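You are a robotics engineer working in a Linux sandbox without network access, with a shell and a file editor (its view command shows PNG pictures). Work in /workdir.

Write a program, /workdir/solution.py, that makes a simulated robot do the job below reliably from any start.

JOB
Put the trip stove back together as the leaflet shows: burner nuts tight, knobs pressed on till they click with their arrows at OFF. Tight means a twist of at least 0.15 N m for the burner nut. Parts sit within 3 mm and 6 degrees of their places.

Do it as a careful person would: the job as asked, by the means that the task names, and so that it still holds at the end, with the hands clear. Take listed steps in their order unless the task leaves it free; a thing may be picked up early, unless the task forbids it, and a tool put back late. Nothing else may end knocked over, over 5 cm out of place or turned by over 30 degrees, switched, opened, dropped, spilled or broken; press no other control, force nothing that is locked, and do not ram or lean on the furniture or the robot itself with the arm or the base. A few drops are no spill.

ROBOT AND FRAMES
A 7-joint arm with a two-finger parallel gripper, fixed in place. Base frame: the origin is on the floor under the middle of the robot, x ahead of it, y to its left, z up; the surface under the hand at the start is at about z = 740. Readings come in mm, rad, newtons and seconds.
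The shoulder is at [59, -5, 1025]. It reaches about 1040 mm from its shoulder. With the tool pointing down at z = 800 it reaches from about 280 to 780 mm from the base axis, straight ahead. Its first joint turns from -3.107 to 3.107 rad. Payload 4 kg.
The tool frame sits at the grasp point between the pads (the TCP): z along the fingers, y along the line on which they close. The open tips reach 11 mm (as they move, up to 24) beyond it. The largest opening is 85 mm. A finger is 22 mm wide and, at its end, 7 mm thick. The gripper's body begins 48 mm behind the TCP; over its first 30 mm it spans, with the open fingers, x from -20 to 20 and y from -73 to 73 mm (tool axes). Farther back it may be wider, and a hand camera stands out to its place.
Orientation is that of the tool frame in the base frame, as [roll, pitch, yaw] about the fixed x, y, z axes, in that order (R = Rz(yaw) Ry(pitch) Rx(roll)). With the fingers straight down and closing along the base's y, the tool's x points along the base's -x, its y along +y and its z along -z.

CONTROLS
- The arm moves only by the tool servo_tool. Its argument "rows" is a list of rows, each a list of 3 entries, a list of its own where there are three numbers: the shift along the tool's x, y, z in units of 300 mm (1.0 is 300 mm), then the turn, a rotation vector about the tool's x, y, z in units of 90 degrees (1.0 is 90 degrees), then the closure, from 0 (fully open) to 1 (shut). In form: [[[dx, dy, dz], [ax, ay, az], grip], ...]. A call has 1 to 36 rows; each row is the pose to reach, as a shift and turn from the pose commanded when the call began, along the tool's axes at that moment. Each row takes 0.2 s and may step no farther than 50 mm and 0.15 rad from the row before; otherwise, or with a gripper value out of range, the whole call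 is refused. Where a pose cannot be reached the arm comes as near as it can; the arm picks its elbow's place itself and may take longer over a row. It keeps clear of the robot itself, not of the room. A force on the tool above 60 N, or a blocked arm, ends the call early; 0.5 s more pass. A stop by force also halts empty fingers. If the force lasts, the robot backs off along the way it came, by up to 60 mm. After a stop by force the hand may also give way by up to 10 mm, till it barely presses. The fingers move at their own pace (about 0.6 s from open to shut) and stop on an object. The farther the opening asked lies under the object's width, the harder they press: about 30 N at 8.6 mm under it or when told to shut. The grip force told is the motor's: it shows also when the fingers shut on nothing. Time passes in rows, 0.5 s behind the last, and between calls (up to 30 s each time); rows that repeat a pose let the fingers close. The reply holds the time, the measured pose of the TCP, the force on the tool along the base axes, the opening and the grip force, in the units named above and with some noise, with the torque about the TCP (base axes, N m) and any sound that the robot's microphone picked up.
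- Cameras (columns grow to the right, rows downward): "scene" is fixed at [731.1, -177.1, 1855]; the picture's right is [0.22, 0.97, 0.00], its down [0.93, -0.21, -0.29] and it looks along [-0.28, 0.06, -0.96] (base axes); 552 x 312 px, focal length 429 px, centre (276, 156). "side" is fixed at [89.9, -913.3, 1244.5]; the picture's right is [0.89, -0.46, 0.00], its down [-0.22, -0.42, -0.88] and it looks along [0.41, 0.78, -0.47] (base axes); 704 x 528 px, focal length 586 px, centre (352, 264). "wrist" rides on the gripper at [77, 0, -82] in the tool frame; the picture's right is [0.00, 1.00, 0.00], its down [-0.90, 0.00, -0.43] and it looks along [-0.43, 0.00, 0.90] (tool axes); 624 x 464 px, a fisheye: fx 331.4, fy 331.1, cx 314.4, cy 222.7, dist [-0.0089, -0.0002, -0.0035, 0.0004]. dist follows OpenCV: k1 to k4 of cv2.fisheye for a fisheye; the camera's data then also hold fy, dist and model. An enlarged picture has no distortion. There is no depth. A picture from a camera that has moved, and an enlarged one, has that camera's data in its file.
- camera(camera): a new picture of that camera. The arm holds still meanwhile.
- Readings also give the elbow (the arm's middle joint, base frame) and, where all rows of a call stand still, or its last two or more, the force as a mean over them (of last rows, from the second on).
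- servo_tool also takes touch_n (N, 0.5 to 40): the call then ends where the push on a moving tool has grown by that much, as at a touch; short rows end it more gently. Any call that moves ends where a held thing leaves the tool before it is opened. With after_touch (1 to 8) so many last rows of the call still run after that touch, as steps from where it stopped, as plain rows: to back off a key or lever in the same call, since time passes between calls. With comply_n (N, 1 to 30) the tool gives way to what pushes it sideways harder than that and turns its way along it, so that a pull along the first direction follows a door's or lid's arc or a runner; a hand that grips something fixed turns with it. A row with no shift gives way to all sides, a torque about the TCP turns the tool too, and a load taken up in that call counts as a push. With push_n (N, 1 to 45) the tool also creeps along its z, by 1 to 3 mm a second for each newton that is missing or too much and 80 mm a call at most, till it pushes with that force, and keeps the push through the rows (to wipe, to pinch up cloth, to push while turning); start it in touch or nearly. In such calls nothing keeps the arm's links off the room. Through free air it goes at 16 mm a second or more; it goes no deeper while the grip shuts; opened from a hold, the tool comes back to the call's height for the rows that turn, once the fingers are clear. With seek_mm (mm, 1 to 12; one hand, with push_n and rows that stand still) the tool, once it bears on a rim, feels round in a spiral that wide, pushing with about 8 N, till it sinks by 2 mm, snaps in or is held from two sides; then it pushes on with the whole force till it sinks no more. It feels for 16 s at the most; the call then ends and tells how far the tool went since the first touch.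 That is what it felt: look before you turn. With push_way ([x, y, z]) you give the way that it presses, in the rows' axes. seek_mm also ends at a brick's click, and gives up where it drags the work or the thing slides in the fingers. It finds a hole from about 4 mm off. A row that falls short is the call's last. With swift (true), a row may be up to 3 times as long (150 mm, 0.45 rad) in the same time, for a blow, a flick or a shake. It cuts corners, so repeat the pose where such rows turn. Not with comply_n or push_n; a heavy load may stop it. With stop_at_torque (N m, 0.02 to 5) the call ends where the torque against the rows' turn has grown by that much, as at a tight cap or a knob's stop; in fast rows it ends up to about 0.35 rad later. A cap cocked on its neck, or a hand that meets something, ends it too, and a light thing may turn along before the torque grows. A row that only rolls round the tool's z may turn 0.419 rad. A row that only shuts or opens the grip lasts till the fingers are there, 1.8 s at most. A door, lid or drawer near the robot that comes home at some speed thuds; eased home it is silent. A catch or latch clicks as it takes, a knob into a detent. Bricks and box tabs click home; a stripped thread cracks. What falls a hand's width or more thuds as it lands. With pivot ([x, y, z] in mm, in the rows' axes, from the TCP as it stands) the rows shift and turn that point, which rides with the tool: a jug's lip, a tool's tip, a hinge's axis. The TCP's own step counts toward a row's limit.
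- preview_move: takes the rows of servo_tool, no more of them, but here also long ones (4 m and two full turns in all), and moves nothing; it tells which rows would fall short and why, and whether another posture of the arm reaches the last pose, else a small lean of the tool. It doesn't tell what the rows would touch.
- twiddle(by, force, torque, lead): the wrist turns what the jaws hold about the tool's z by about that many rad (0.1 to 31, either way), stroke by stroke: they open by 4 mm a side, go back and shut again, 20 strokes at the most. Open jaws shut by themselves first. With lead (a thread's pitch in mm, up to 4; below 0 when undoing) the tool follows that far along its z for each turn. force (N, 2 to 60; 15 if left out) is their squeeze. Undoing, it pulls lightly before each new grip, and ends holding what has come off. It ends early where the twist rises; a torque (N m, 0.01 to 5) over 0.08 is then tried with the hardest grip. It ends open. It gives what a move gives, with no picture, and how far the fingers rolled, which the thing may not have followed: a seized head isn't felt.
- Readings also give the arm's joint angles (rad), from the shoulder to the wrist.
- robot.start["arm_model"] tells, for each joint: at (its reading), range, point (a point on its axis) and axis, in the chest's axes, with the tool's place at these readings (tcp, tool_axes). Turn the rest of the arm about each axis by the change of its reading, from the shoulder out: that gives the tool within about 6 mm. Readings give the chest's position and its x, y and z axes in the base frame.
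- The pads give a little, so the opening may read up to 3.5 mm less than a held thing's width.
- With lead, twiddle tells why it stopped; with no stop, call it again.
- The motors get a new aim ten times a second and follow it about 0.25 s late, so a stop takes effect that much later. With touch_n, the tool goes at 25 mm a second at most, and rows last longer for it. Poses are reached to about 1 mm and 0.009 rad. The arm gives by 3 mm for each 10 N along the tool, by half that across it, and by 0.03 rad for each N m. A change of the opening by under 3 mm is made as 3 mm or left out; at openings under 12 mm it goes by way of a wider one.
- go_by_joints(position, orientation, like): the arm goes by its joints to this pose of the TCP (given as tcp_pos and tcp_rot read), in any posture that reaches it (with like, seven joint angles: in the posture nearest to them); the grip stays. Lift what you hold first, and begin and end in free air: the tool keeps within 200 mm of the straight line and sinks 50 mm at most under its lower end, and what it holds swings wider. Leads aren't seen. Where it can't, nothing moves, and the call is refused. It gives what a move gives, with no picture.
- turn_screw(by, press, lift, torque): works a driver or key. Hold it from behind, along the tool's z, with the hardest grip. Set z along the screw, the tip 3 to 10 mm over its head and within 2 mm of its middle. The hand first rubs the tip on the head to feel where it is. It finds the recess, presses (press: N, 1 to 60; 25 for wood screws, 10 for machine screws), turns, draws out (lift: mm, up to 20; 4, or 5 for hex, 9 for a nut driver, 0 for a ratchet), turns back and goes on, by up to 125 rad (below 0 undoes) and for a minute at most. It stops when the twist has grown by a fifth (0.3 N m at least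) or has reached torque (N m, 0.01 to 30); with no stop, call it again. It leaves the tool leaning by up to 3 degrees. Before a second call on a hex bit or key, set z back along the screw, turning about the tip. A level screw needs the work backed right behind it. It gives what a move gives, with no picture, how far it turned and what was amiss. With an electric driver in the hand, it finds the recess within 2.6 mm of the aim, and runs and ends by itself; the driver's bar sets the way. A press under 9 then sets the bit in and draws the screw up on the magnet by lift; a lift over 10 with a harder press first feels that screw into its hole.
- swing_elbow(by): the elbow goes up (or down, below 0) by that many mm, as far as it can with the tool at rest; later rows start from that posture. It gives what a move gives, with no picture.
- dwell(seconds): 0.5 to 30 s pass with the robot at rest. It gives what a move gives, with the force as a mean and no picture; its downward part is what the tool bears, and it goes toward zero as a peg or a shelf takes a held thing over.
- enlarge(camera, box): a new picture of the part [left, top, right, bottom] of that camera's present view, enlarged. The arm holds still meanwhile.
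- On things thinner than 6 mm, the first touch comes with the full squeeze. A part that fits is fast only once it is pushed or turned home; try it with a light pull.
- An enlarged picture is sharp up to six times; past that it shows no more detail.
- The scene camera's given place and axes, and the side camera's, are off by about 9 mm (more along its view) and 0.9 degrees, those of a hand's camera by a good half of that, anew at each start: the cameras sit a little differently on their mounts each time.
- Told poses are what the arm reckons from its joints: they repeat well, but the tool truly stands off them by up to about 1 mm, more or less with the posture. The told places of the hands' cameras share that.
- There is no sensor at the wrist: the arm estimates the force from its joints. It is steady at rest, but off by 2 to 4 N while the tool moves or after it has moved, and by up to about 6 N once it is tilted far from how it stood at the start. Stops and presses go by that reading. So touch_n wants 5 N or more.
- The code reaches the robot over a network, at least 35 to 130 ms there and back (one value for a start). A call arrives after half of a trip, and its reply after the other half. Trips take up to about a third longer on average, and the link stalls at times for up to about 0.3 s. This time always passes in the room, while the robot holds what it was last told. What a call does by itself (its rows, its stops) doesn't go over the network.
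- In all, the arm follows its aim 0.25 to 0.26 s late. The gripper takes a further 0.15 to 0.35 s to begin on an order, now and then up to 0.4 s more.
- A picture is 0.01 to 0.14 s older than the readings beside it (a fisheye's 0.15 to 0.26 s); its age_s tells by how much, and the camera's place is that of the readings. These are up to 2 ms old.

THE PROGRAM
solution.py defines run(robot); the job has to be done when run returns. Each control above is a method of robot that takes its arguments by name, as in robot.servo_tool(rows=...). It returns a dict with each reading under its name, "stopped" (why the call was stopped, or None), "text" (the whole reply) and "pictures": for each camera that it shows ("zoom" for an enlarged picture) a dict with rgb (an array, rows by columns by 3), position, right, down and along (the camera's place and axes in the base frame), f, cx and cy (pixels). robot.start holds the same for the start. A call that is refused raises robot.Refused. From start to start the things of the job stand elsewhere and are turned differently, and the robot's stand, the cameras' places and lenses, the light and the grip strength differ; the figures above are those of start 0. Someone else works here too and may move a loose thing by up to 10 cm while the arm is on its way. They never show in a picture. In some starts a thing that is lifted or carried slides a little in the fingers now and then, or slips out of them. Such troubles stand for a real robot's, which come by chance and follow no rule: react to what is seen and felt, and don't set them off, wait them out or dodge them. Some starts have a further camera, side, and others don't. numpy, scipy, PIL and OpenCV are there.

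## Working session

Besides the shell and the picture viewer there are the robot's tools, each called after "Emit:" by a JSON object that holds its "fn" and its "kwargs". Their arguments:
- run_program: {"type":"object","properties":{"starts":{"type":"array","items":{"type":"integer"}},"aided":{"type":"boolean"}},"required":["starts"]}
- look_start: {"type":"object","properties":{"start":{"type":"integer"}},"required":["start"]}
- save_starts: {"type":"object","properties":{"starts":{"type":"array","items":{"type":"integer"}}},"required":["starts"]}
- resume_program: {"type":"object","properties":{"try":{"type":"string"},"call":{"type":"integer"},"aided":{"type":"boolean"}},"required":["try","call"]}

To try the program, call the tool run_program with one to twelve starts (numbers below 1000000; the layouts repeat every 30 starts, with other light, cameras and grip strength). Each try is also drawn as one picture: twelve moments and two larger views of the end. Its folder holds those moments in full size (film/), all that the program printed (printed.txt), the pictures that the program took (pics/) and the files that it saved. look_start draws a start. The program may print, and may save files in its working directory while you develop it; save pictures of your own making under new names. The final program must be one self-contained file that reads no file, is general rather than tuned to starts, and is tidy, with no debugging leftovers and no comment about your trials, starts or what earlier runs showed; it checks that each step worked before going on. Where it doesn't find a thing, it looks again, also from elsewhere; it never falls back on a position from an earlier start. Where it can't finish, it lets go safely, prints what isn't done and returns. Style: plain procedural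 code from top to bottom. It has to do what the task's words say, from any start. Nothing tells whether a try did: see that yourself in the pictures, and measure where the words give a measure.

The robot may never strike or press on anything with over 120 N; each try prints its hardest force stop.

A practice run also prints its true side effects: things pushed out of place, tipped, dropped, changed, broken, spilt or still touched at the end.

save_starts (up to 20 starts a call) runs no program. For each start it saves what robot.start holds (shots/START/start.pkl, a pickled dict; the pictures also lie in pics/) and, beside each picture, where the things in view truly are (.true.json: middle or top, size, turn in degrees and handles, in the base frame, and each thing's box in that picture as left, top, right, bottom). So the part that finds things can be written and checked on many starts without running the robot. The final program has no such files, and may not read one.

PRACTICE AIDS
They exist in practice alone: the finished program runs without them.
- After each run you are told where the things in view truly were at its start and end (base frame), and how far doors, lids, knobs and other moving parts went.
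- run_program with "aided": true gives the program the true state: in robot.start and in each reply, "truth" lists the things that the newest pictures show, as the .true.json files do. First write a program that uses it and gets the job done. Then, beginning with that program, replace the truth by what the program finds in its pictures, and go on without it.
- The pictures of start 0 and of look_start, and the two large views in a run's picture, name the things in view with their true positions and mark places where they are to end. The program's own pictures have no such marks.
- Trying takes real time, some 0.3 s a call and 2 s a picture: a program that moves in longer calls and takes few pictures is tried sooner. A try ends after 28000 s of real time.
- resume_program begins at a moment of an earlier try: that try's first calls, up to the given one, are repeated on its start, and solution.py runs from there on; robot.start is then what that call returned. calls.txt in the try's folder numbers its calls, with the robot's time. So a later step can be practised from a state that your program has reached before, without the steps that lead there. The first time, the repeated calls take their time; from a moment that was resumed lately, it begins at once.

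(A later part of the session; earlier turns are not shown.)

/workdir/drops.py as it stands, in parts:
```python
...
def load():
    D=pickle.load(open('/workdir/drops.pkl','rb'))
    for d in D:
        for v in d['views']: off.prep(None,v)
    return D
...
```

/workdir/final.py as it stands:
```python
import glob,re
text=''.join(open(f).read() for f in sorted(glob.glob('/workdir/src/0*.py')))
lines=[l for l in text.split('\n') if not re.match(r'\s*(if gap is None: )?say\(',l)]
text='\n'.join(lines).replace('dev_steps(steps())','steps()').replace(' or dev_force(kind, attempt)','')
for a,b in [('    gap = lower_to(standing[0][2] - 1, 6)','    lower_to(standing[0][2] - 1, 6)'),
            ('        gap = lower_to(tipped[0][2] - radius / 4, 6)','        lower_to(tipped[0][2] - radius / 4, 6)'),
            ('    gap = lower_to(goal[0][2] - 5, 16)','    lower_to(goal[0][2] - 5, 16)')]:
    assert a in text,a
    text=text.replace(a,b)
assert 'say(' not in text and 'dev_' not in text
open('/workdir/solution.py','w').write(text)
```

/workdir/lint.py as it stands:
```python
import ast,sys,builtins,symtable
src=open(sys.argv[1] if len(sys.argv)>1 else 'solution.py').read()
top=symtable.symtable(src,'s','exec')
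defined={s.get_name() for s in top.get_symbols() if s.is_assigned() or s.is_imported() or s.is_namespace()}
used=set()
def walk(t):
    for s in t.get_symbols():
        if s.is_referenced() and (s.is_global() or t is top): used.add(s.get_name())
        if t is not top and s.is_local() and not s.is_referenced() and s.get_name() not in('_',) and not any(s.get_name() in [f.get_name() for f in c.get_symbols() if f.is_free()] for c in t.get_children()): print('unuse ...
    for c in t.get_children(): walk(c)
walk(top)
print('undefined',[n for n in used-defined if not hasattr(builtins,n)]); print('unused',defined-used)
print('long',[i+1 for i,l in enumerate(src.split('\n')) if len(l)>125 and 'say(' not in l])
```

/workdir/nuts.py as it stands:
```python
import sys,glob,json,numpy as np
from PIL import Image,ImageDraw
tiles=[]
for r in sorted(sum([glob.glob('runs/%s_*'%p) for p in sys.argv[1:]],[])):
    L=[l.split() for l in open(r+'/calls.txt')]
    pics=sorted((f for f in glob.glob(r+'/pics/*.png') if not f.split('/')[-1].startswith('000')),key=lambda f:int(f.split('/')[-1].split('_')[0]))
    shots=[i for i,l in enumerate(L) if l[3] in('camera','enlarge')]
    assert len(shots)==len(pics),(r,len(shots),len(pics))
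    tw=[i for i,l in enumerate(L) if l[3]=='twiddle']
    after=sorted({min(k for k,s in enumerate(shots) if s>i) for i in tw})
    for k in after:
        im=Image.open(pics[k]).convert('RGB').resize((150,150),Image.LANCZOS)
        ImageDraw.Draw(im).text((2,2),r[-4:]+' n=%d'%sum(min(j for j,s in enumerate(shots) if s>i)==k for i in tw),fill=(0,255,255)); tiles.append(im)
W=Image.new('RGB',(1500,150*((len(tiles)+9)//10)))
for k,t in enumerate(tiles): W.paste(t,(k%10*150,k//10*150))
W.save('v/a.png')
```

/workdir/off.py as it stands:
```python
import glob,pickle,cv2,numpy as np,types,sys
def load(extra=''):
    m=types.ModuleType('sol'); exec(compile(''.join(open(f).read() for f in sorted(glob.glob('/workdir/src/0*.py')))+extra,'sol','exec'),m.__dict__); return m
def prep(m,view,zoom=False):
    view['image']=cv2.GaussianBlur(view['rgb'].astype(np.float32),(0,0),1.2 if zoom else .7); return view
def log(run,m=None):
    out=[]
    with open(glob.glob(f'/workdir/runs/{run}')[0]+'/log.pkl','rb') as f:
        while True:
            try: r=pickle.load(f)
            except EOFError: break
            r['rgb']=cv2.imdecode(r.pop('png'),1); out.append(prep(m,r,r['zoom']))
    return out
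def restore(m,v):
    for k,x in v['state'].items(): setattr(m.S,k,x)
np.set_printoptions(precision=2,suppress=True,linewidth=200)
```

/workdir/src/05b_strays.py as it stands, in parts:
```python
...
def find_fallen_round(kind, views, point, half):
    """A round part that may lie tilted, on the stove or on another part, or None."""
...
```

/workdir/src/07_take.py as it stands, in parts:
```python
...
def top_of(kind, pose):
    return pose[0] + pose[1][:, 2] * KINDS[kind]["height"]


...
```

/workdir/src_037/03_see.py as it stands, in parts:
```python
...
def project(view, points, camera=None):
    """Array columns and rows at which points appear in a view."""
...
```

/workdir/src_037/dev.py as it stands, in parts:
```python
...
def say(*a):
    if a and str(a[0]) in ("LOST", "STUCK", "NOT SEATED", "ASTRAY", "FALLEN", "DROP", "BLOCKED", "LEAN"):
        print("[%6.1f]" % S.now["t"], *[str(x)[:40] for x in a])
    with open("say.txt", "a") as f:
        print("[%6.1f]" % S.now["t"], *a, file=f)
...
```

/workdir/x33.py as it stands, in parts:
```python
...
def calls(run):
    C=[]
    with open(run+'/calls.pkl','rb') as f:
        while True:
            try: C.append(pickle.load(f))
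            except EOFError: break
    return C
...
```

Emit:
{"fn": "run_program", "kwargs": {"starts": [1055,1050,1043,1002], "aided": true}}

```text
start 1055: the program ran to its end; ended at 654 s after 371 calls; force stops 0; side effects: none; picture: runs/038_start1055/film.png
truly, at the start (base frame, mm): trip stove middle [464.0, -154.0, 792.0], turned -91.0 degrees; drip pan middle [265.0, 156.0, 748.0], turned -95.0 degrees; brass flame ring middle [277.0, 377.0, 744.0], turned 121.0 degrees; copper simmer ring middle [497.0, 253.0, 744.0], turned -166.0 degrees; copper simmer ring middle [602.0, 257.0, 744.0], turned 61.0 degrees; black burner plate middle [278.0, -326.0, 744.0], turned 85.0 degrees; brass flame ring middle [421.0, 288.0, 744.0], turned 78.0 degrees; black burner plate middle [243.0, -156.0, 744.0], turned 96.0 degrees; drip pan middle [392.0, 162.0, 748.0], turned 92.0 degrees; iron grate bar middle [310.0, -432.0, 779.0], turned -90.0 degrees; iron grate bar middle [310.0, -474.0, 779.0], turned -90.0 degrees; green windscreen middle [471.0, -500.0, 802.0], turned -90.0 degrees; green windscreen middle [425.0, -500.0, 802.0], turned -90.0 degrees; iron grate bar middle [310.0, -516.0, 779.0], turned -90.0 degrees; iron grate bar middle [310.0, -558.0, 779.0], turned -90.0 degrees; green windscreen middle [551.0, -500.0, 802.0], turned -90.0 degrees
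truly, at the end (base frame, mm): trip stove middle [464.0, -154.0, 792.0], turned -91.0 degrees; drip pan middle [265.0, 156.0, 748.0], turned -95.0 degrees; brass flame ring middle [277.0, 377.0, 744.0], turned 121.0 degrees; copper simmer ring middle [497.0, 253.0, 744.0], turned -166.0 degrees; copper simmer ring middle [602.0, 257.0, 744.0], turned 61.0 degrees; black burner plate middle [278.0, -326.0, 744.0], turned 85.0 degrees; brass flame ring middle [421.0, 288.0, 744.0], turned 78.0 degrees; black burner plate middle [243.0, -155.0, 744.0], turned -129.0 degrees; drip pan middle [392.0, 162.0, 748.0], turned 92.0 degrees; iron grate bar middle [310.0, -432.0, 779.0], turned -90.0 degrees; iron grate bar middle [310.0, -474.0, 779.0], turned -90.0 degrees; green windscreen middle [471.0, -500.0, 802.0], turned -90.0 degrees; green windscreen middle [425.0, -500.0, 802.0], turned -90.0 degrees; iron grate bar middle [310.0, -516.0, 779.0], turned -90.0 degrees; iron grate bar middle [310.0, -558.0, 779.0], turned -90.0 degrees; green windscreen middle [551.0, -500.0, 802.0], turned -90.0 degrees
[ 125.7] DROP burner nut
[ 149.0] FALLEN burner nut [  2.8  -84.74  -1.97] tilt 2 score 0.88 False UPTURNED
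[ 216.9] FALLEN burner nut [  6.73 -84.03   0.08] tilt 2 score 0.93 False 
[ 264.7] FALLEN burner nut [ -78.21 -188.46  -54.94] tilt 1 score 0.93 True 
recovered burner nut 1
[ 333.4] DROP burner nut
[ 357.8] FALLEN burner nut [  2.07 -84.46  -1.95] tilt 2 score 0.89 False UPTURNED
[ 425.4] FALLEN burner nut [  5.21 -84.26   0.29] tilt 2 score 0.93 False 
[ 469.5] FALLEN burner nut [ -79.06 -187.16  -54.65] tilt 1 score 0.95 True 
recovered burner nut 1
[ 536.9] DROP burner plate
[ 558.8] FALLEN burner plate [  2.37 -84.45   0.37] tilt 1 score 0.93 False 
[ 605.1] FALLEN burner plate [  1.95 -85.38   0.18] tilt 0 score 0.93 False 
[ 650.1] FALLEN burner plate [  10.69 -220.87  -54.92] tilt 1 score 0.94 True 
recovered burner plate 1

start 1050: the program ran to its end; ended at 587 s after 347 calls; force stops 0; side effects: none; picture: runs/038_start1050/film.png
truly, at the start (base frame, mm): trip stove middle [445.0, -109.0, 792.0], turned -91.0 degrees; drip pan middle [270.0, 202.0, 748.0], turned -94.0 degrees; brass flame ring middle [509.0, 429.0, 744.0], turned -61.0 degrees; copper simmer ring middle [329.0, 337.0, 744.0], turned 71.0 degrees; copper simmer ring middle [628.0, 204.0, 744.0], turned -11.0 degrees; black burner plate middle [254.0, -57.0, 744.0], turned -88.0 degrees; brass flame ring middle [289.0, 421.0, 744.0], turned -12.0 degrees; black burner plate middle [256.0, -145.0, 744.0], turned 19.0 degrees; drip pan middle [411.0, 215.0, 748.0], turned -163.0 degrees; iron grate bar middle [310.0, -382.0, 779.0], turned -90.0 degrees; iron grate bar middle [310.0, -424.0, 779.0], turned -90.0 degrees; green windscreen middle [471.0, -450.0, 802.0], turned -90.0 degrees; green windscreen middle [425.0, -450.0, 802.0], turned -90.0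 degrees; iron grate bar middle [310.0, -466.0, 779.0], turned -90.0 degrees; iron grate bar middle [310.0, -508.0, 779.0], turned -90.0 degrees; green windscreen middle [551.0, -450.0, 802.0], turned -90.0 degrees
truly, at the end (base frame, mm): trip stove middle [445.0, -109.0, 792.0], turned -91.0 degrees; drip pan middle [270.0, 202.0, 748.0], turned -94.0 degrees; brass flame ring middle [509.0, 429.0, 744.0], turned -61.0 degrees; copper simmer ring middle [329.0, 337.0, 744.0], turned 71.0 degrees; copper simmer ring middle [628.0, 204.0, 744.0], turned -11.0 degrees; black burner plate middle [255.0, -57.0, 744.0], turned -171.0 degrees; brass flame ring middle [289.0, 421.0, 744.0], turned -12.0 degrees; black burner plate middle [256.0, -145.0, 744.0], turned 19.0 degrees; drip pan middle [411.0, 215.0, 748.0], turned -163.0 degrees; iron grate bar middle [310.0, -382.0, 779.0], turned -90.0 degrees; iron grate bar middle [310.0, -424.0, 779.0], turned -90.0 degrees; green windscreen middle [471.0, -450.0, 802.0], turned -90.0 degrees; green windscreen middle [425.0, -450.0, 802.0], turned -90.0 degrees; iron grate bar middle [310.0, -466.0, 779.0], turned -90.0 degrees; iron grate bar middle [310.0, -508.0, 779.0], turned -90.0 degrees; green windscreen middle [551.0, -450.0, 802.0], turned -90.0 degrees
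[ 117.1] DROP burner nut
[ 140.2] FALLEN burner nut [  1.62 -85.34  -2.33] tilt 2 score 0.84 False UPTURNED
[ 209.6] FALLEN burner nut [  4.66 -84.4    0.37] tilt 2 score 0.95 False 
[ 254.5] FALLEN burner nut [-187.85 -220.35  -54.65] tilt 0 score 0.94 True 
recovered burner nut 1
[ 317.4] DROP burner nut
[ 340.9] FALLEN burner nut [  1.29 -85.44  -2.31] tilt 3 score 0.86 False UPTURNED
[ 404.7] FALLEN burner nut [  4.73 -85.43   0.15] tilt 2 score 0.94 False 
[ 454.9] FALLEN burner nut [-187.25 -220.13  -55.07] tilt 0 score 0.95 True 
recovered burner nut 1
[ 516.3] DROP burner plate
[ 537.3] FALLEN burner plate [  0.96 -84.16  -0.21] tilt 1 score 0.94 False 
[ 583.0] FALLEN burner plate [ -41.2  -190.11  -55.06] tilt 0 score 0.91 True 
recovered burner plate 1

start 1043: the program ran to its end; ended at 578 s after 336 calls; force stops 0; side effects: none; picture: runs/038_start1043/film.png
truly, at the start (base frame, mm): trip stove middle [454.0, 397.0, 792.0], turned -45.0 degrees; drip pan middle [93.0, 493.0, 748.0], turned -54.0 degrees; brass flame ring middle [199.0, 815.0, 744.0], turned 83.0 degrees; copper simmer ring middle [126.0, 679.0, 744.0], turned -129.0 degrees; copper simmer ring middle [198.0, 647.0, 744.0], turned 118.0 degrees; black burner plate middle [350.0, 240.0, 744.0], turned -25.0 degrees; brass flame ring middle [20.0, 578.0, 744.0], turned -114.0 degrees; black burner plate middle [424.0, 144.0, 744.0], turned 116.0 degrees; drip pan middle [362.0, 748.0, 748.0], turned -134.0 degrees; iron grate bar middle [560.0, 91.0, 779.0], turned -45.0 degrees; iron grate bar middle [590.0, 61.0, 779.0], turned -45.0 degrees; green windscreen middle [722.0, 157.0, 802.0], turned -45.0 degrees; green windscreen middle [689.0, 124.0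, 802.0], turned -45.0 degrees; iron grate bar middle [619.0, 31.0, 779.0], turned -45.0 degrees; iron grate bar middle [649.0, 2.0, 779.0], turned -45.0 degrees; green windscreen middle [778.0, 213.0, 802.0], turned -45.0 degrees
truly, at the end (base frame, mm): 
[ 118.2] DROP burner nut
[ 144.0] FALLEN burner nut [ -4.18 -83.01  -2.  ] tilt 3 score 0.88 False UPTURNED
[ 209.8] FALLEN burner nut [-12.43 -79.17   0.87] tilt 1 score 0.92 False 
[ 255.6] FALLEN burner nut [-223.12 -223.7   -53.64] tilt 1 score 0.96 True 
recovered burner nut 1
[ 312.2] DROP burner nut
[ 338.6] FALLEN burner nut [ -3.07 -82.07  -1.86] tilt 2 score 0.87 False UPTURNED
[ 401.9] FALLEN burner nut [-10.14 -77.8    0.17] tilt 2 score 0.92 False 
[ 449.1] FALLEN burner nut [-223.52 -223.84  -54.1 ] tilt 1 score 0.97 True 
recovered burner nut 1
[ 509.2] DROP burner plate
[ 532.1] FALLEN burner plate [ -4.94 -82.28   0.19] tilt 1 score 0.92 False 
[ 574.1] FALLEN burner plate [  44.3  -183.39  -53.97] tilt 1 score 0.89 True 
recovered burner plate 1

start 1002: the program ran to its end; ended at 595 s after 355 calls; force stops 0; side effects: none; picture: runs/038_start1002/film.png
truly, at the start (base frame, mm): trip stove middle [517.0, 286.0, 792.0], turned -40.0 degrees; drip pan middle [154.0, 361.0, 748.0], turned -45.0 degrees; brass flame ring middle [111.0, 623.0, 744.0], turned 57.0 degrees; copper simmer ring middle [-5.0, 508.0, 744.0], turned 92.0 degrees; copper simmer ring middle [431.0, 675.0, 744.0], turned -69.0 degrees; black burner plate middle [445.0, 64.0, 744.0], turned 36.0 degrees; brass flame ring middle [87.0, 468.0, 744.0], turned 44.0 degrees; black burner plate middle [500.0, -18.0, 744.0], turned -7.0 degrees; drip pan middle [240.0, 476.0, 748.0],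 turned 20.0 degrees; iron grate bar middle [595.0, -15.0, 779.0], turned -45.0 degrees; iron grate bar middle [625.0, -45.0, 779.0], turned -45.0 degrees; green windscreen middle [757.0, 51.0, 802.0], turned -45.0 degrees; green windscreen middle [725.0, 18.0, 802.0], turned -45.0 degrees; iron grate bar middle [655.0, -75.0, 779.0], turned -45.0 degrees; iron grate bar middle [685.0, -104.0, 779.0], turned -45.0 degrees; green windscreen middle [814.0, 107.0, 802.0], turned -45.0 degrees
truly, at the end (base frame, mm): trip stove middle [517.0, 286.0, 792.0], turned -40.0 degrees; drip pan middle [154.0, 361.0, 748.0], turned -45.0 degrees; brass flame ring middle [111.0, 623.0, 744.0], turned 57.0 degrees; copper simmer ring middle [-5.0, 508.0, 744.0], turned 92.0 degrees; copper simmer ring middle [431.0, 675.0, 744.0], turned -69.0 degrees; black burner plate middle [446.0, 64.0, 744.0], turned 53.0 degrees; brass flame ring middle [87.0, 468.0, 744.0], turned 44.0 degrees; black burner plate middle [500.0, -18.0, 744.0], turned -7.0 degrees; drip pan middle [240.0, 476.0, 748.0], turned 20.0 degrees; iron grate bar middle [595.0, -15.0, 779.0], turned -45.0 degrees; iron grate bar middle [625.0, -45.0, 779.0], turned -45.0 degrees; green windscreen middle [757.0, 51.0, 802.0], turned -45.0 degrees; green windscreen middle [725.0, 18.0, 802.0], turned -45.0 degrees; iron grate bar middle [655.0, -75.0, 779.0], turned -45.0 degrees; iron grate bar middle [685.0, -104.0, 779.0], turned -45.0 degrees; green windscreen middle [814.0, 107.0, 802.0], turned -45.0 degrees
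[ 117.8] DROP burner nut
[ 142.4] FALLEN burner nut [  4.05 -85.11  -1.9 ] tilt 3 score 0.89 False UPTURNED
[ 211.5] FALLEN burner nut [  9.64 -83.79   0.83] tilt 2 score 0.90 False 
[ 261.5] FALLEN burner nut [ -94.2  -194.37  -53.99] tilt 1 score 0.97 True 
recovered burner nut 1
[ 322.1] DROP burner nut
[ 345.5] FALLEN burner nut [  3.91 -85.13  -1.9 ] tilt 1 score 0.87 False UPTURNED
[ 409.2] FALLEN burner nut [  9.15 -82.75   0.64] tilt 3 score 0.90 False 
[ 459.7] FALLEN burner nut [ -93.24 -193.73  -54.04] tilt 2 score 0.98 True 
recovered burner nut 1
[ 522.4] DROP burner plate
[ 544.4] FALLEN burner plate [  3.85 -84.66   0.56] tilt 1 score 0.95 False 
[ 589.9] FALLEN burner plate [  97.46 -215.87  -54.26] tilt 1 score 0.91 True 
recovered burner plate 1
```

```bash
cd /workdir; cat > x61.py <<'E'
import off,numpy as np,glob
from PIL import Image,ImageDraw
tiles=[]
for r in sorted(glob.glob('runs/038_*')):
    L=off.log(r[5:]); Z=[v for v in L if v['tag']=='find_fallen' and v['zoom']]
    for v in Z[0::3][:8]+[v for v in L if v['tag']=='seen_near'][-1:]:
        h=v['rgb'].shape[0]; im=Image.fromarray(v['rgb']).crop((h//5,h//5,4*h//5,4*h//5)).resize((160,160),Image.LANCZOS)
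        ImageDraw.Draw(im).text((2,2),r[-4:]+' %d'%v['t'],fill=(0,255,255)); tiles.append(im)
    t=[x for x in Z[-1]['truth'] if 'plate' in x['name']]; print([(x['centre'],x.get('tilt')) for x in t])
W=Image.new('RGB',(1440,160*((len(tiles)+8)//9)))
for k,t in enumerate(tiles): W.paste(t,(k%9*160,k//9*160))
W.save('v/a.png')
E
python3 x61.py; grep -h -E "collar|on rim|again|tipped" runs/038_start1043/say.txt | cut -c1-90 | head -24
cat > x62.py <<'E'
import sys,glob
from PIL import Image,ImageDraw
rows=[]
for r in sorted(sum([glob.glob('runs/%s_*'%p) for p in sys.argv[1:]],[])):
    txt=open(r+'/printed.txt').read()
    if not any(k in txt for k in('ring has','plate has','pan has')): continue
    print(r,[l[2:-19] for l in txt.split('\n') if 'left the hand' in l])
    L=[l.split() for l in open(r+'/calls.txt')]
    pics=sorted((f for f in glob.glob(r+'/pics/*.png') if not f.split('/')[-1].startswith('000')),key=lambda f:int(f.split('/')[-1].split('_')[0]))
    shots=[i for i,l in enumerate(L) if l[3] in('camera','enlarge')]
    first=min(i for i,l in enumerate(L) if l[3]=='twiddle')
    hand=[k for k in range(1,len(shots)) if shots[k]<first and L[shots[k]][3]=='enlarge' and shots[k-1]==shots[k]-1 and L[shots[k-1]][3]=='camera']
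    row=[]
    for k in hand[:10]:
        im=Image.open(pics[k+1]).convert('RGB').resize((150,150),Image.LANCZOS); ImageDraw.Draw(im).text((2,2),r[-4:],fill=(0,255,255)); row.append(im)
    rows.append(row)
W=Image.new('RGB',(1500,150*len(rows)))
for j,row in enumerate(rows):
    for k,t in enumerate(row): W.paste(t,(k*150,j*150))
W.save('v/b.png')
E
python3 x62.py 034 037
```

```text
[([446.0, 64.0, 744.0], 180), ([500.0, -18.0, 744.0], 0)]
[]
[([255.0, -57.0, 744.0], 180), ([256.0, -145.0, 744.0], 0)]
[([278.0, -326.0, 744.0], 0), ([243.0, -155.0, 744.0], 180)]
[ 102.6] on rim 1.9 23.5 [0.2, 0.0, 1.9] [0.922, 0.979, -0.382, 1.306, 0.709, 1.47, 0.445]
[ 110.8] again 23.2
[ 115.4] tipped 2.8 23.2 [-0.2, 0.9, 2.6]
[ 144.0] collar 0.10381245
[ 171.8] on rim 0.8 23.2 [-0.1, -0.8, 2.8] [0.876, 1.007, -0.499, 1.3, 0.791, 1.513, 0.398
[ 177.4] again 23.2
[ 182.0] tipped 2.0 23.2 [0.0, 0.0, 0.9]
[ 209.8] collar 0.0075855963
[ 255.6] collar 0.00814352
[ 299.2] on rim 3.4 23.2 [-0.1, -0.7, 1.7] [0.895, 0.988, -0.445, 1.311, 0.756, 1.491, 0.4
[ 304.5] again 23.2
[ 309.1] tipped 3.9 23.2 [0.2, -0.7, 2.0]
[ 338.6] collar 0.10142347
[ 363.9] on rim 4.5 23.2 [0.9, 0.6, 1.1] [0.864, 1.007, -0.515, 1.29, 0.796, 1.525, 0.401]
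[ 369.4] again 23.2
[ 373.8] tipped 2.2 23.2 [1.6, 0.3, 1.6]
[ 401.9] collar 0.008023379
[ 449.1] collar 0.00971078
[ 495.6] on rim 2.4 57.5 [1.0, -0.9, 4.8] [0.909, 0.96, -0.408, 1.309, 0.724, 1.494, 0.445
[ 501.7] again 57.2
[ 506.1] tipped -0.4 57.2 [0.1, -0.6, 0.1]
runs/034_start1039 ['copper ring']
runs/034_start1040 ['drip pan', 'drip pan']
runs/034_start1041 ['drip pan', 'brass ring']
runs/034_start1044 ['drip pan', 'copper ring']
runs/037_start1048 ['copper ring', 'grate bar']
runs/037_start1050 ['drip pan', 'burner nut']
runs/037_start1058 ['copper ring']
```

View /workdir/v/a.png

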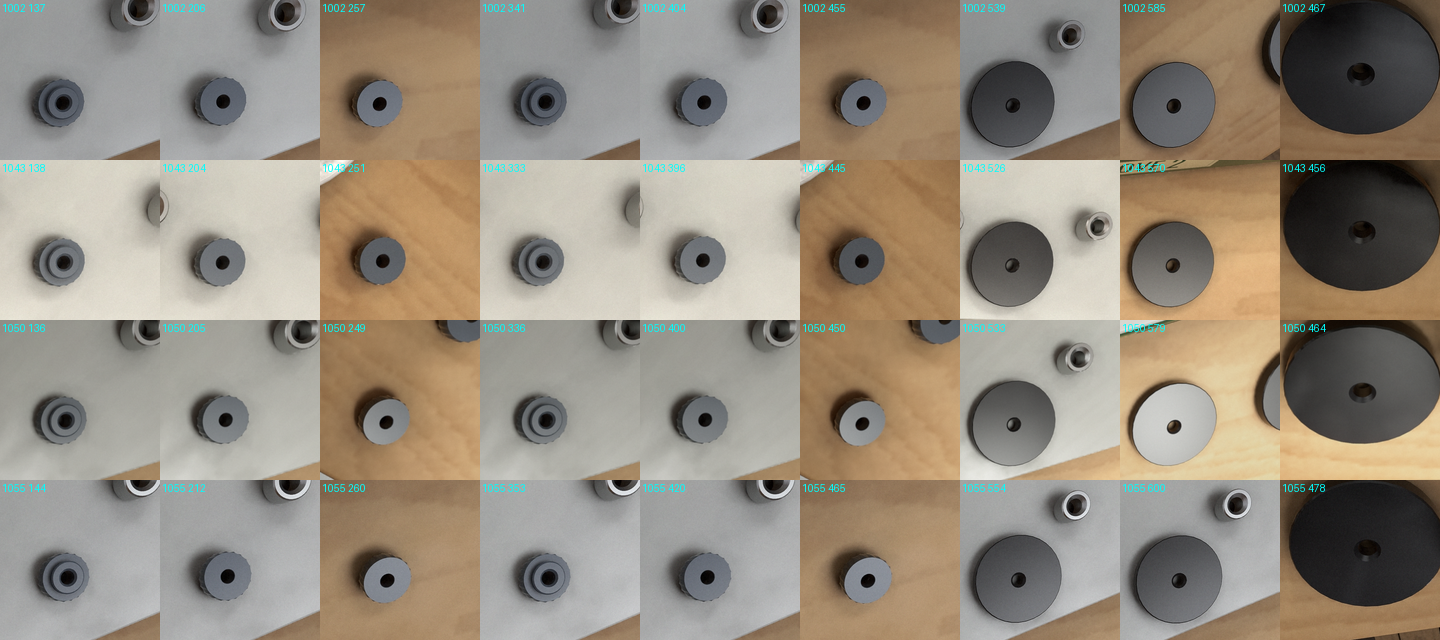

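View /workdir/v/b.png

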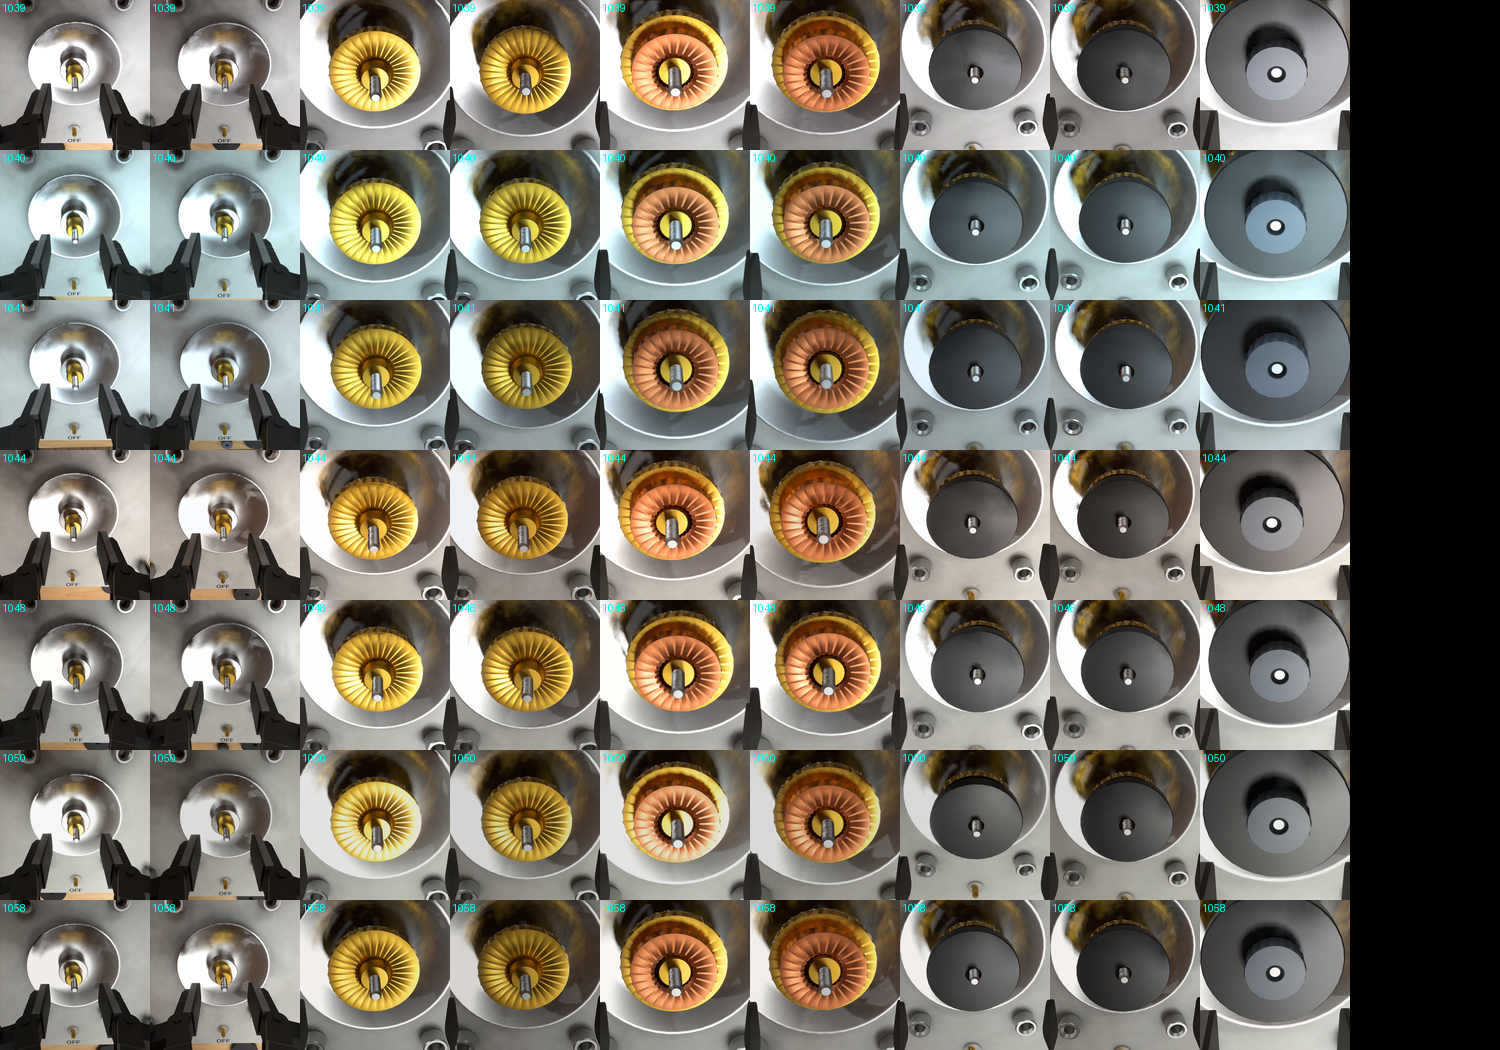

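```bash
cd /workdir; cat > x63.py <<'E'
import off,numpy as np,glob,pickle
from PIL import Image,ImageDraw
m=off.load('\ndef say(*a): pass\n')
tiles=[];out=[]
for r in sorted(glob.glob('runs/0[123]*_*')):
    try: txt=open(r+'/say.txt').read()
    except: continue
    if 'FALLEN burner plate' not in txt: continue
    L=off.log(r[5:]); Z=[v for v in L if v['tag']=='find_fallen' and v['zoom']]
    for i in range(0,len(Z),3):
        V=Z[i:i+3]; off.restore(m,V[0]); p=m.find_fallen_round(m.PLATE,V,V[0]['at'],25)
        if not p or p['score']<.7: continue
        t=[x for v in V for x in (v['truth'] or []) if 'plate' in x['name'] and np.linalg.norm(np.array(x['centre'])-p['pose'][0])<15]
        tilt=t[0]['tilt'] if t else '?'; out.append((r,V,p,tilt)); print(r,tilt,p['score'])
        for v in V:
            c=m.project(v,m.top_of(m.PLATE,p['pose'])); s=v['f']*9/np.linalg.norm(v['camera'][0]-p['pose'][0])
            a=np.array(Image.fromarray(v['rgb']).crop([int(x) for x in (*(c-s),*(c+s))]).resize((160,160),Image.LANCZOS))
            im=Image.fromarray((255*(a/255)**.6).astype('uint8')); ImageDraw.Draw(im).text((2,2),r[-4:]+' tilt %s'%tilt,fill=(0,255,255)); tiles.append(im)
pickle.dump(out,open('plates.pkl','wb'))
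W=Image.new('RGB',(1440,160*((len(tiles)+8)//9)))
for k,t in enumerate(tiles): W.paste(t,(k%9*160,k//9*160))
W.save('v/a.png')
E
python3 x63.py; python3 drops.py 2>/dev/null | grep plate | tail -1
```

```text
runs/023_start1005 ? 0.8818561057612597
runs/023_start1009 ? 0.8843003120610544
runs/025_start29 0 0.9214349902839568
runs/038_start1002 180 0.9465315121002135
runs/038_start1002 180 0.9114761046531209
runs/038_start1043 180 0.9174145390487265
runs/038_start1043 ? 0.8912705560638443
runs/038_start1050 180 0.936897110035851
runs/038_start1050 180 0.9083426652007695
runs/038_start1055 180 0.9331723895886455
runs/038_start1055 180 0.9266766413715148
runs/038_start1055 180 0.9374667733830765
burner plate 0/4 0/59 17/67 0/4 0/59 0/4 0/90 0/4 0/4 0/4 0/4 0/4 13/65 0/4 0/4 0/4 15/66 168/10 0/59 14/66 0/4 0/4
```

View /workdir/v/a.png

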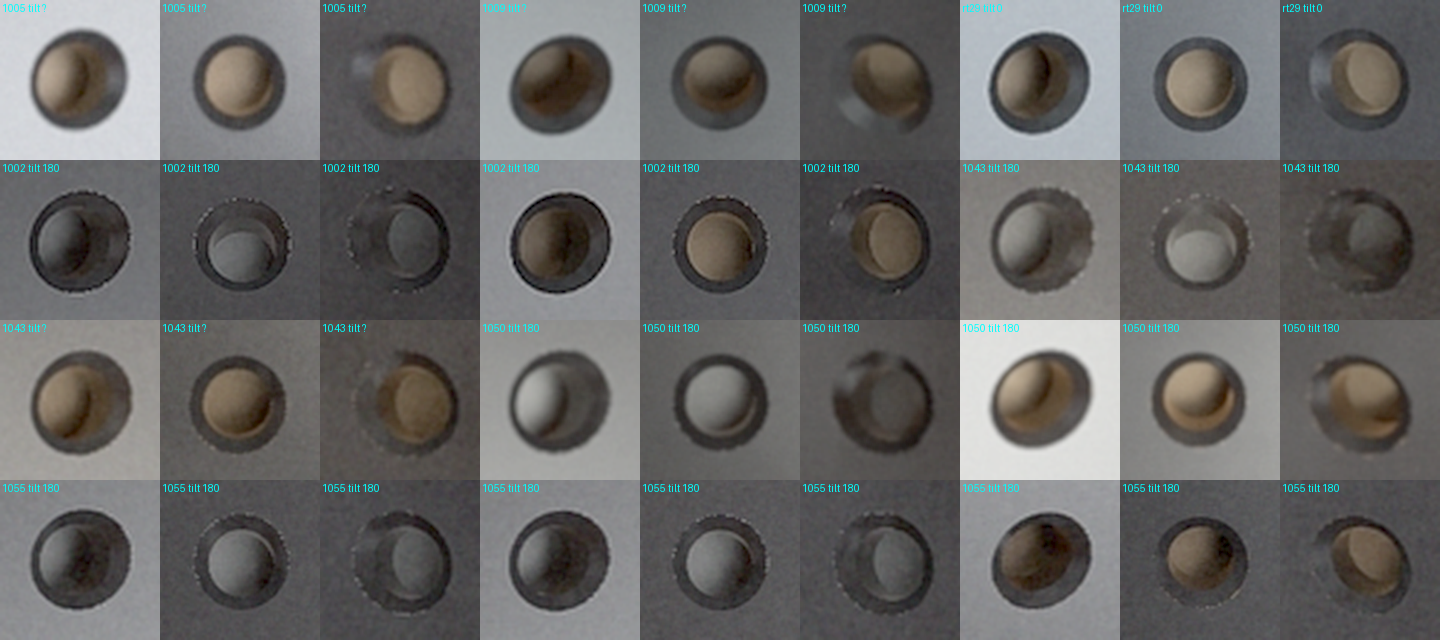

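```bash
cd /workdir; cat > x64.py <<'E'
import off,numpy as np,pickle
from PIL import Image,ImageDraw
m=off.load('\ndef say(*a): pass\n')
tiles=[]
for r,V,p,tilt in [pickle.load(open('plates.pkl','rb'))[i] for i in (0,1,2,4,6,8)]:
    off.restore(m,V[0])
    for v in V[:2]:
        c=m.project(v,m.top_of(m.PLATE,p['pose'])); s=v['f']*36/np.linalg.norm(v['camera'][0]-p['pose'][0])
        a=np.array(Image.fromarray(v['rgb']).crop([int(x) for x in (*(c-s),*(c+s))]).resize((360,360),Image.LANCZOS))
        im=Image.fromarray((255*(a/255)**.7).astype('uint8')); ImageDraw.Draw(im).text((2,2),r[-4:]+' tilt %s'%tilt,fill=(0,255,255)); tiles.append(im)
W=Image.new('RGB',(1440,360*3))
for k,t in enumerate(tiles): W.paste(t,(k%4*360,k//4*360))
W.save('v/a.png')
E
python3 x64.py
```

```text
(no output)
```

View /workdir/v/a.png

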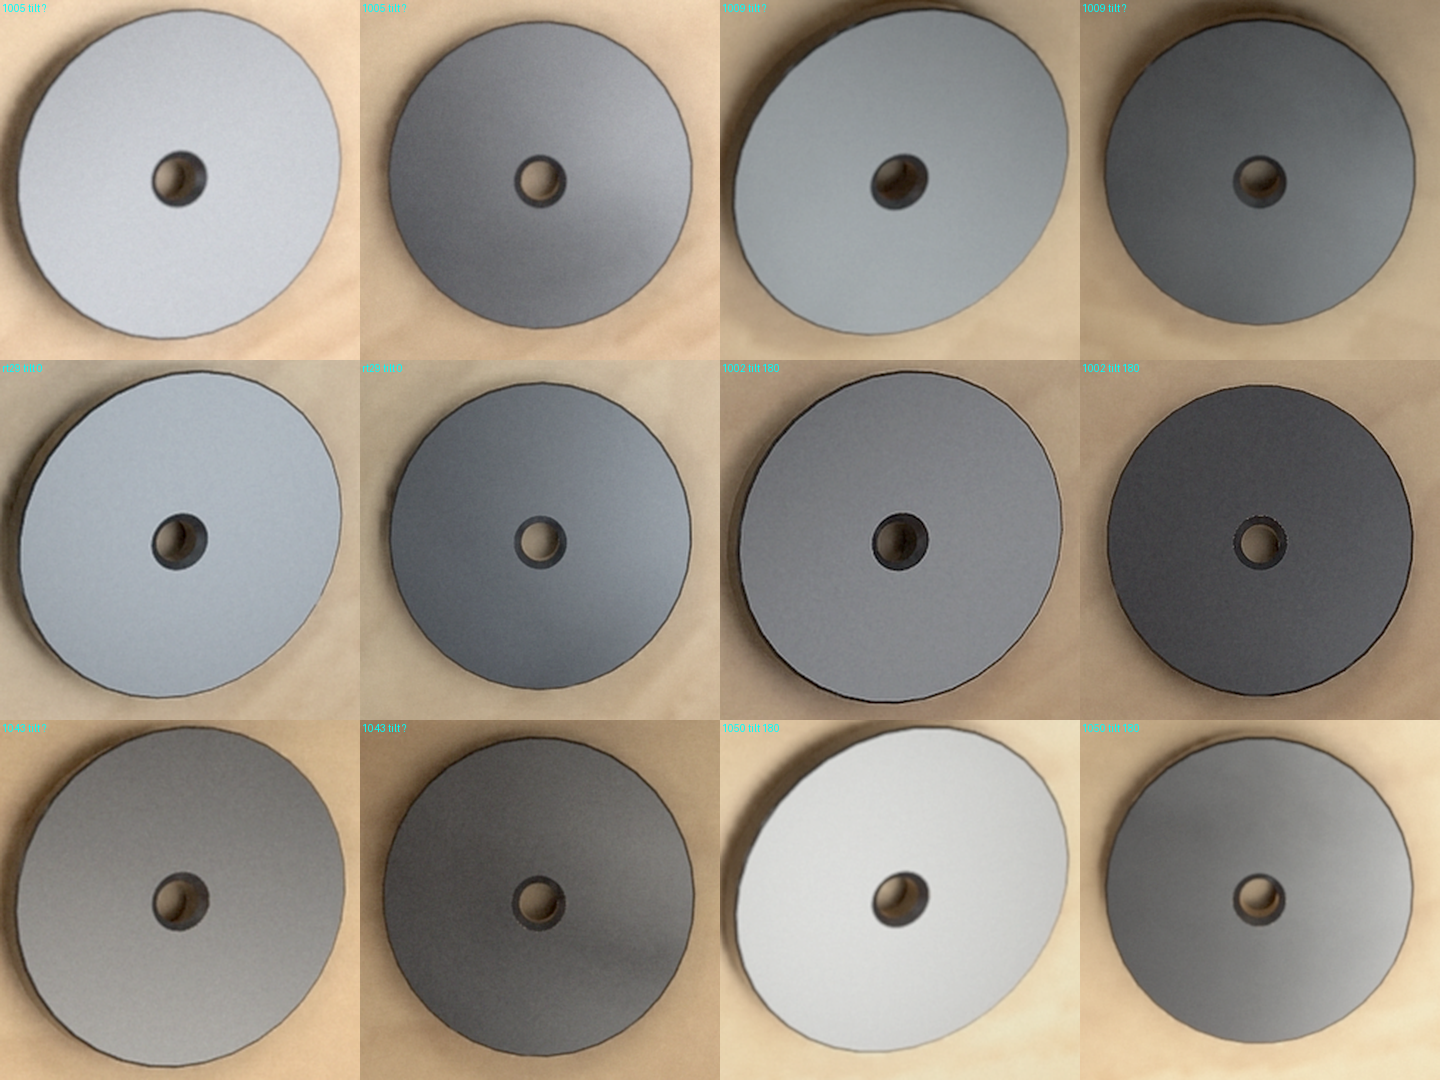

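```bash
cd /workdir; python3 final.py; python3 lint.py | tail -3; diff sol_037.py solution.py; cp solution.py sol_039.py; cp -r src src_039
```

```text
undefined []
unused {'run', 'outline_of'}
long []
614a615
> NUT_COLLAR = circle(7.5, 13)
792c793,796
<     """Whether a knob shows no white arrow, or a ring none of its ribs."""
---
>     """Whether a knob shows no white arrow, a ring none of its ribs, or a nut its collar."""
>     if kind == NUT:
>         contrast = np.concatenate([find_edges(view, NUT_COLLAR, pose, 1.0)[3] for view in views])
>         return len(contrast) > 0 and np.median(contrast) > 0.035
1131c1135,1137
<     return seen if score > (0.55 if thorough else 0.4) else None
---
>     if thorough:
>         return seen if score > 0.55 and not is_upturned(views, kind, seen) else None
>     return seen if score > 0.4 else None
1447c1453,1454
<     again, tipped = [(middle - (tip_length(width) - 8) * axes[:, 2], axes) for axes in (steep, shallow)]
---
>     depth = tip_length(width) - min(8, radius - 7.5)
>     again, tipped = [(middle - depth * axes[:, 2], axes) for axes in (steep, shallow)]
```

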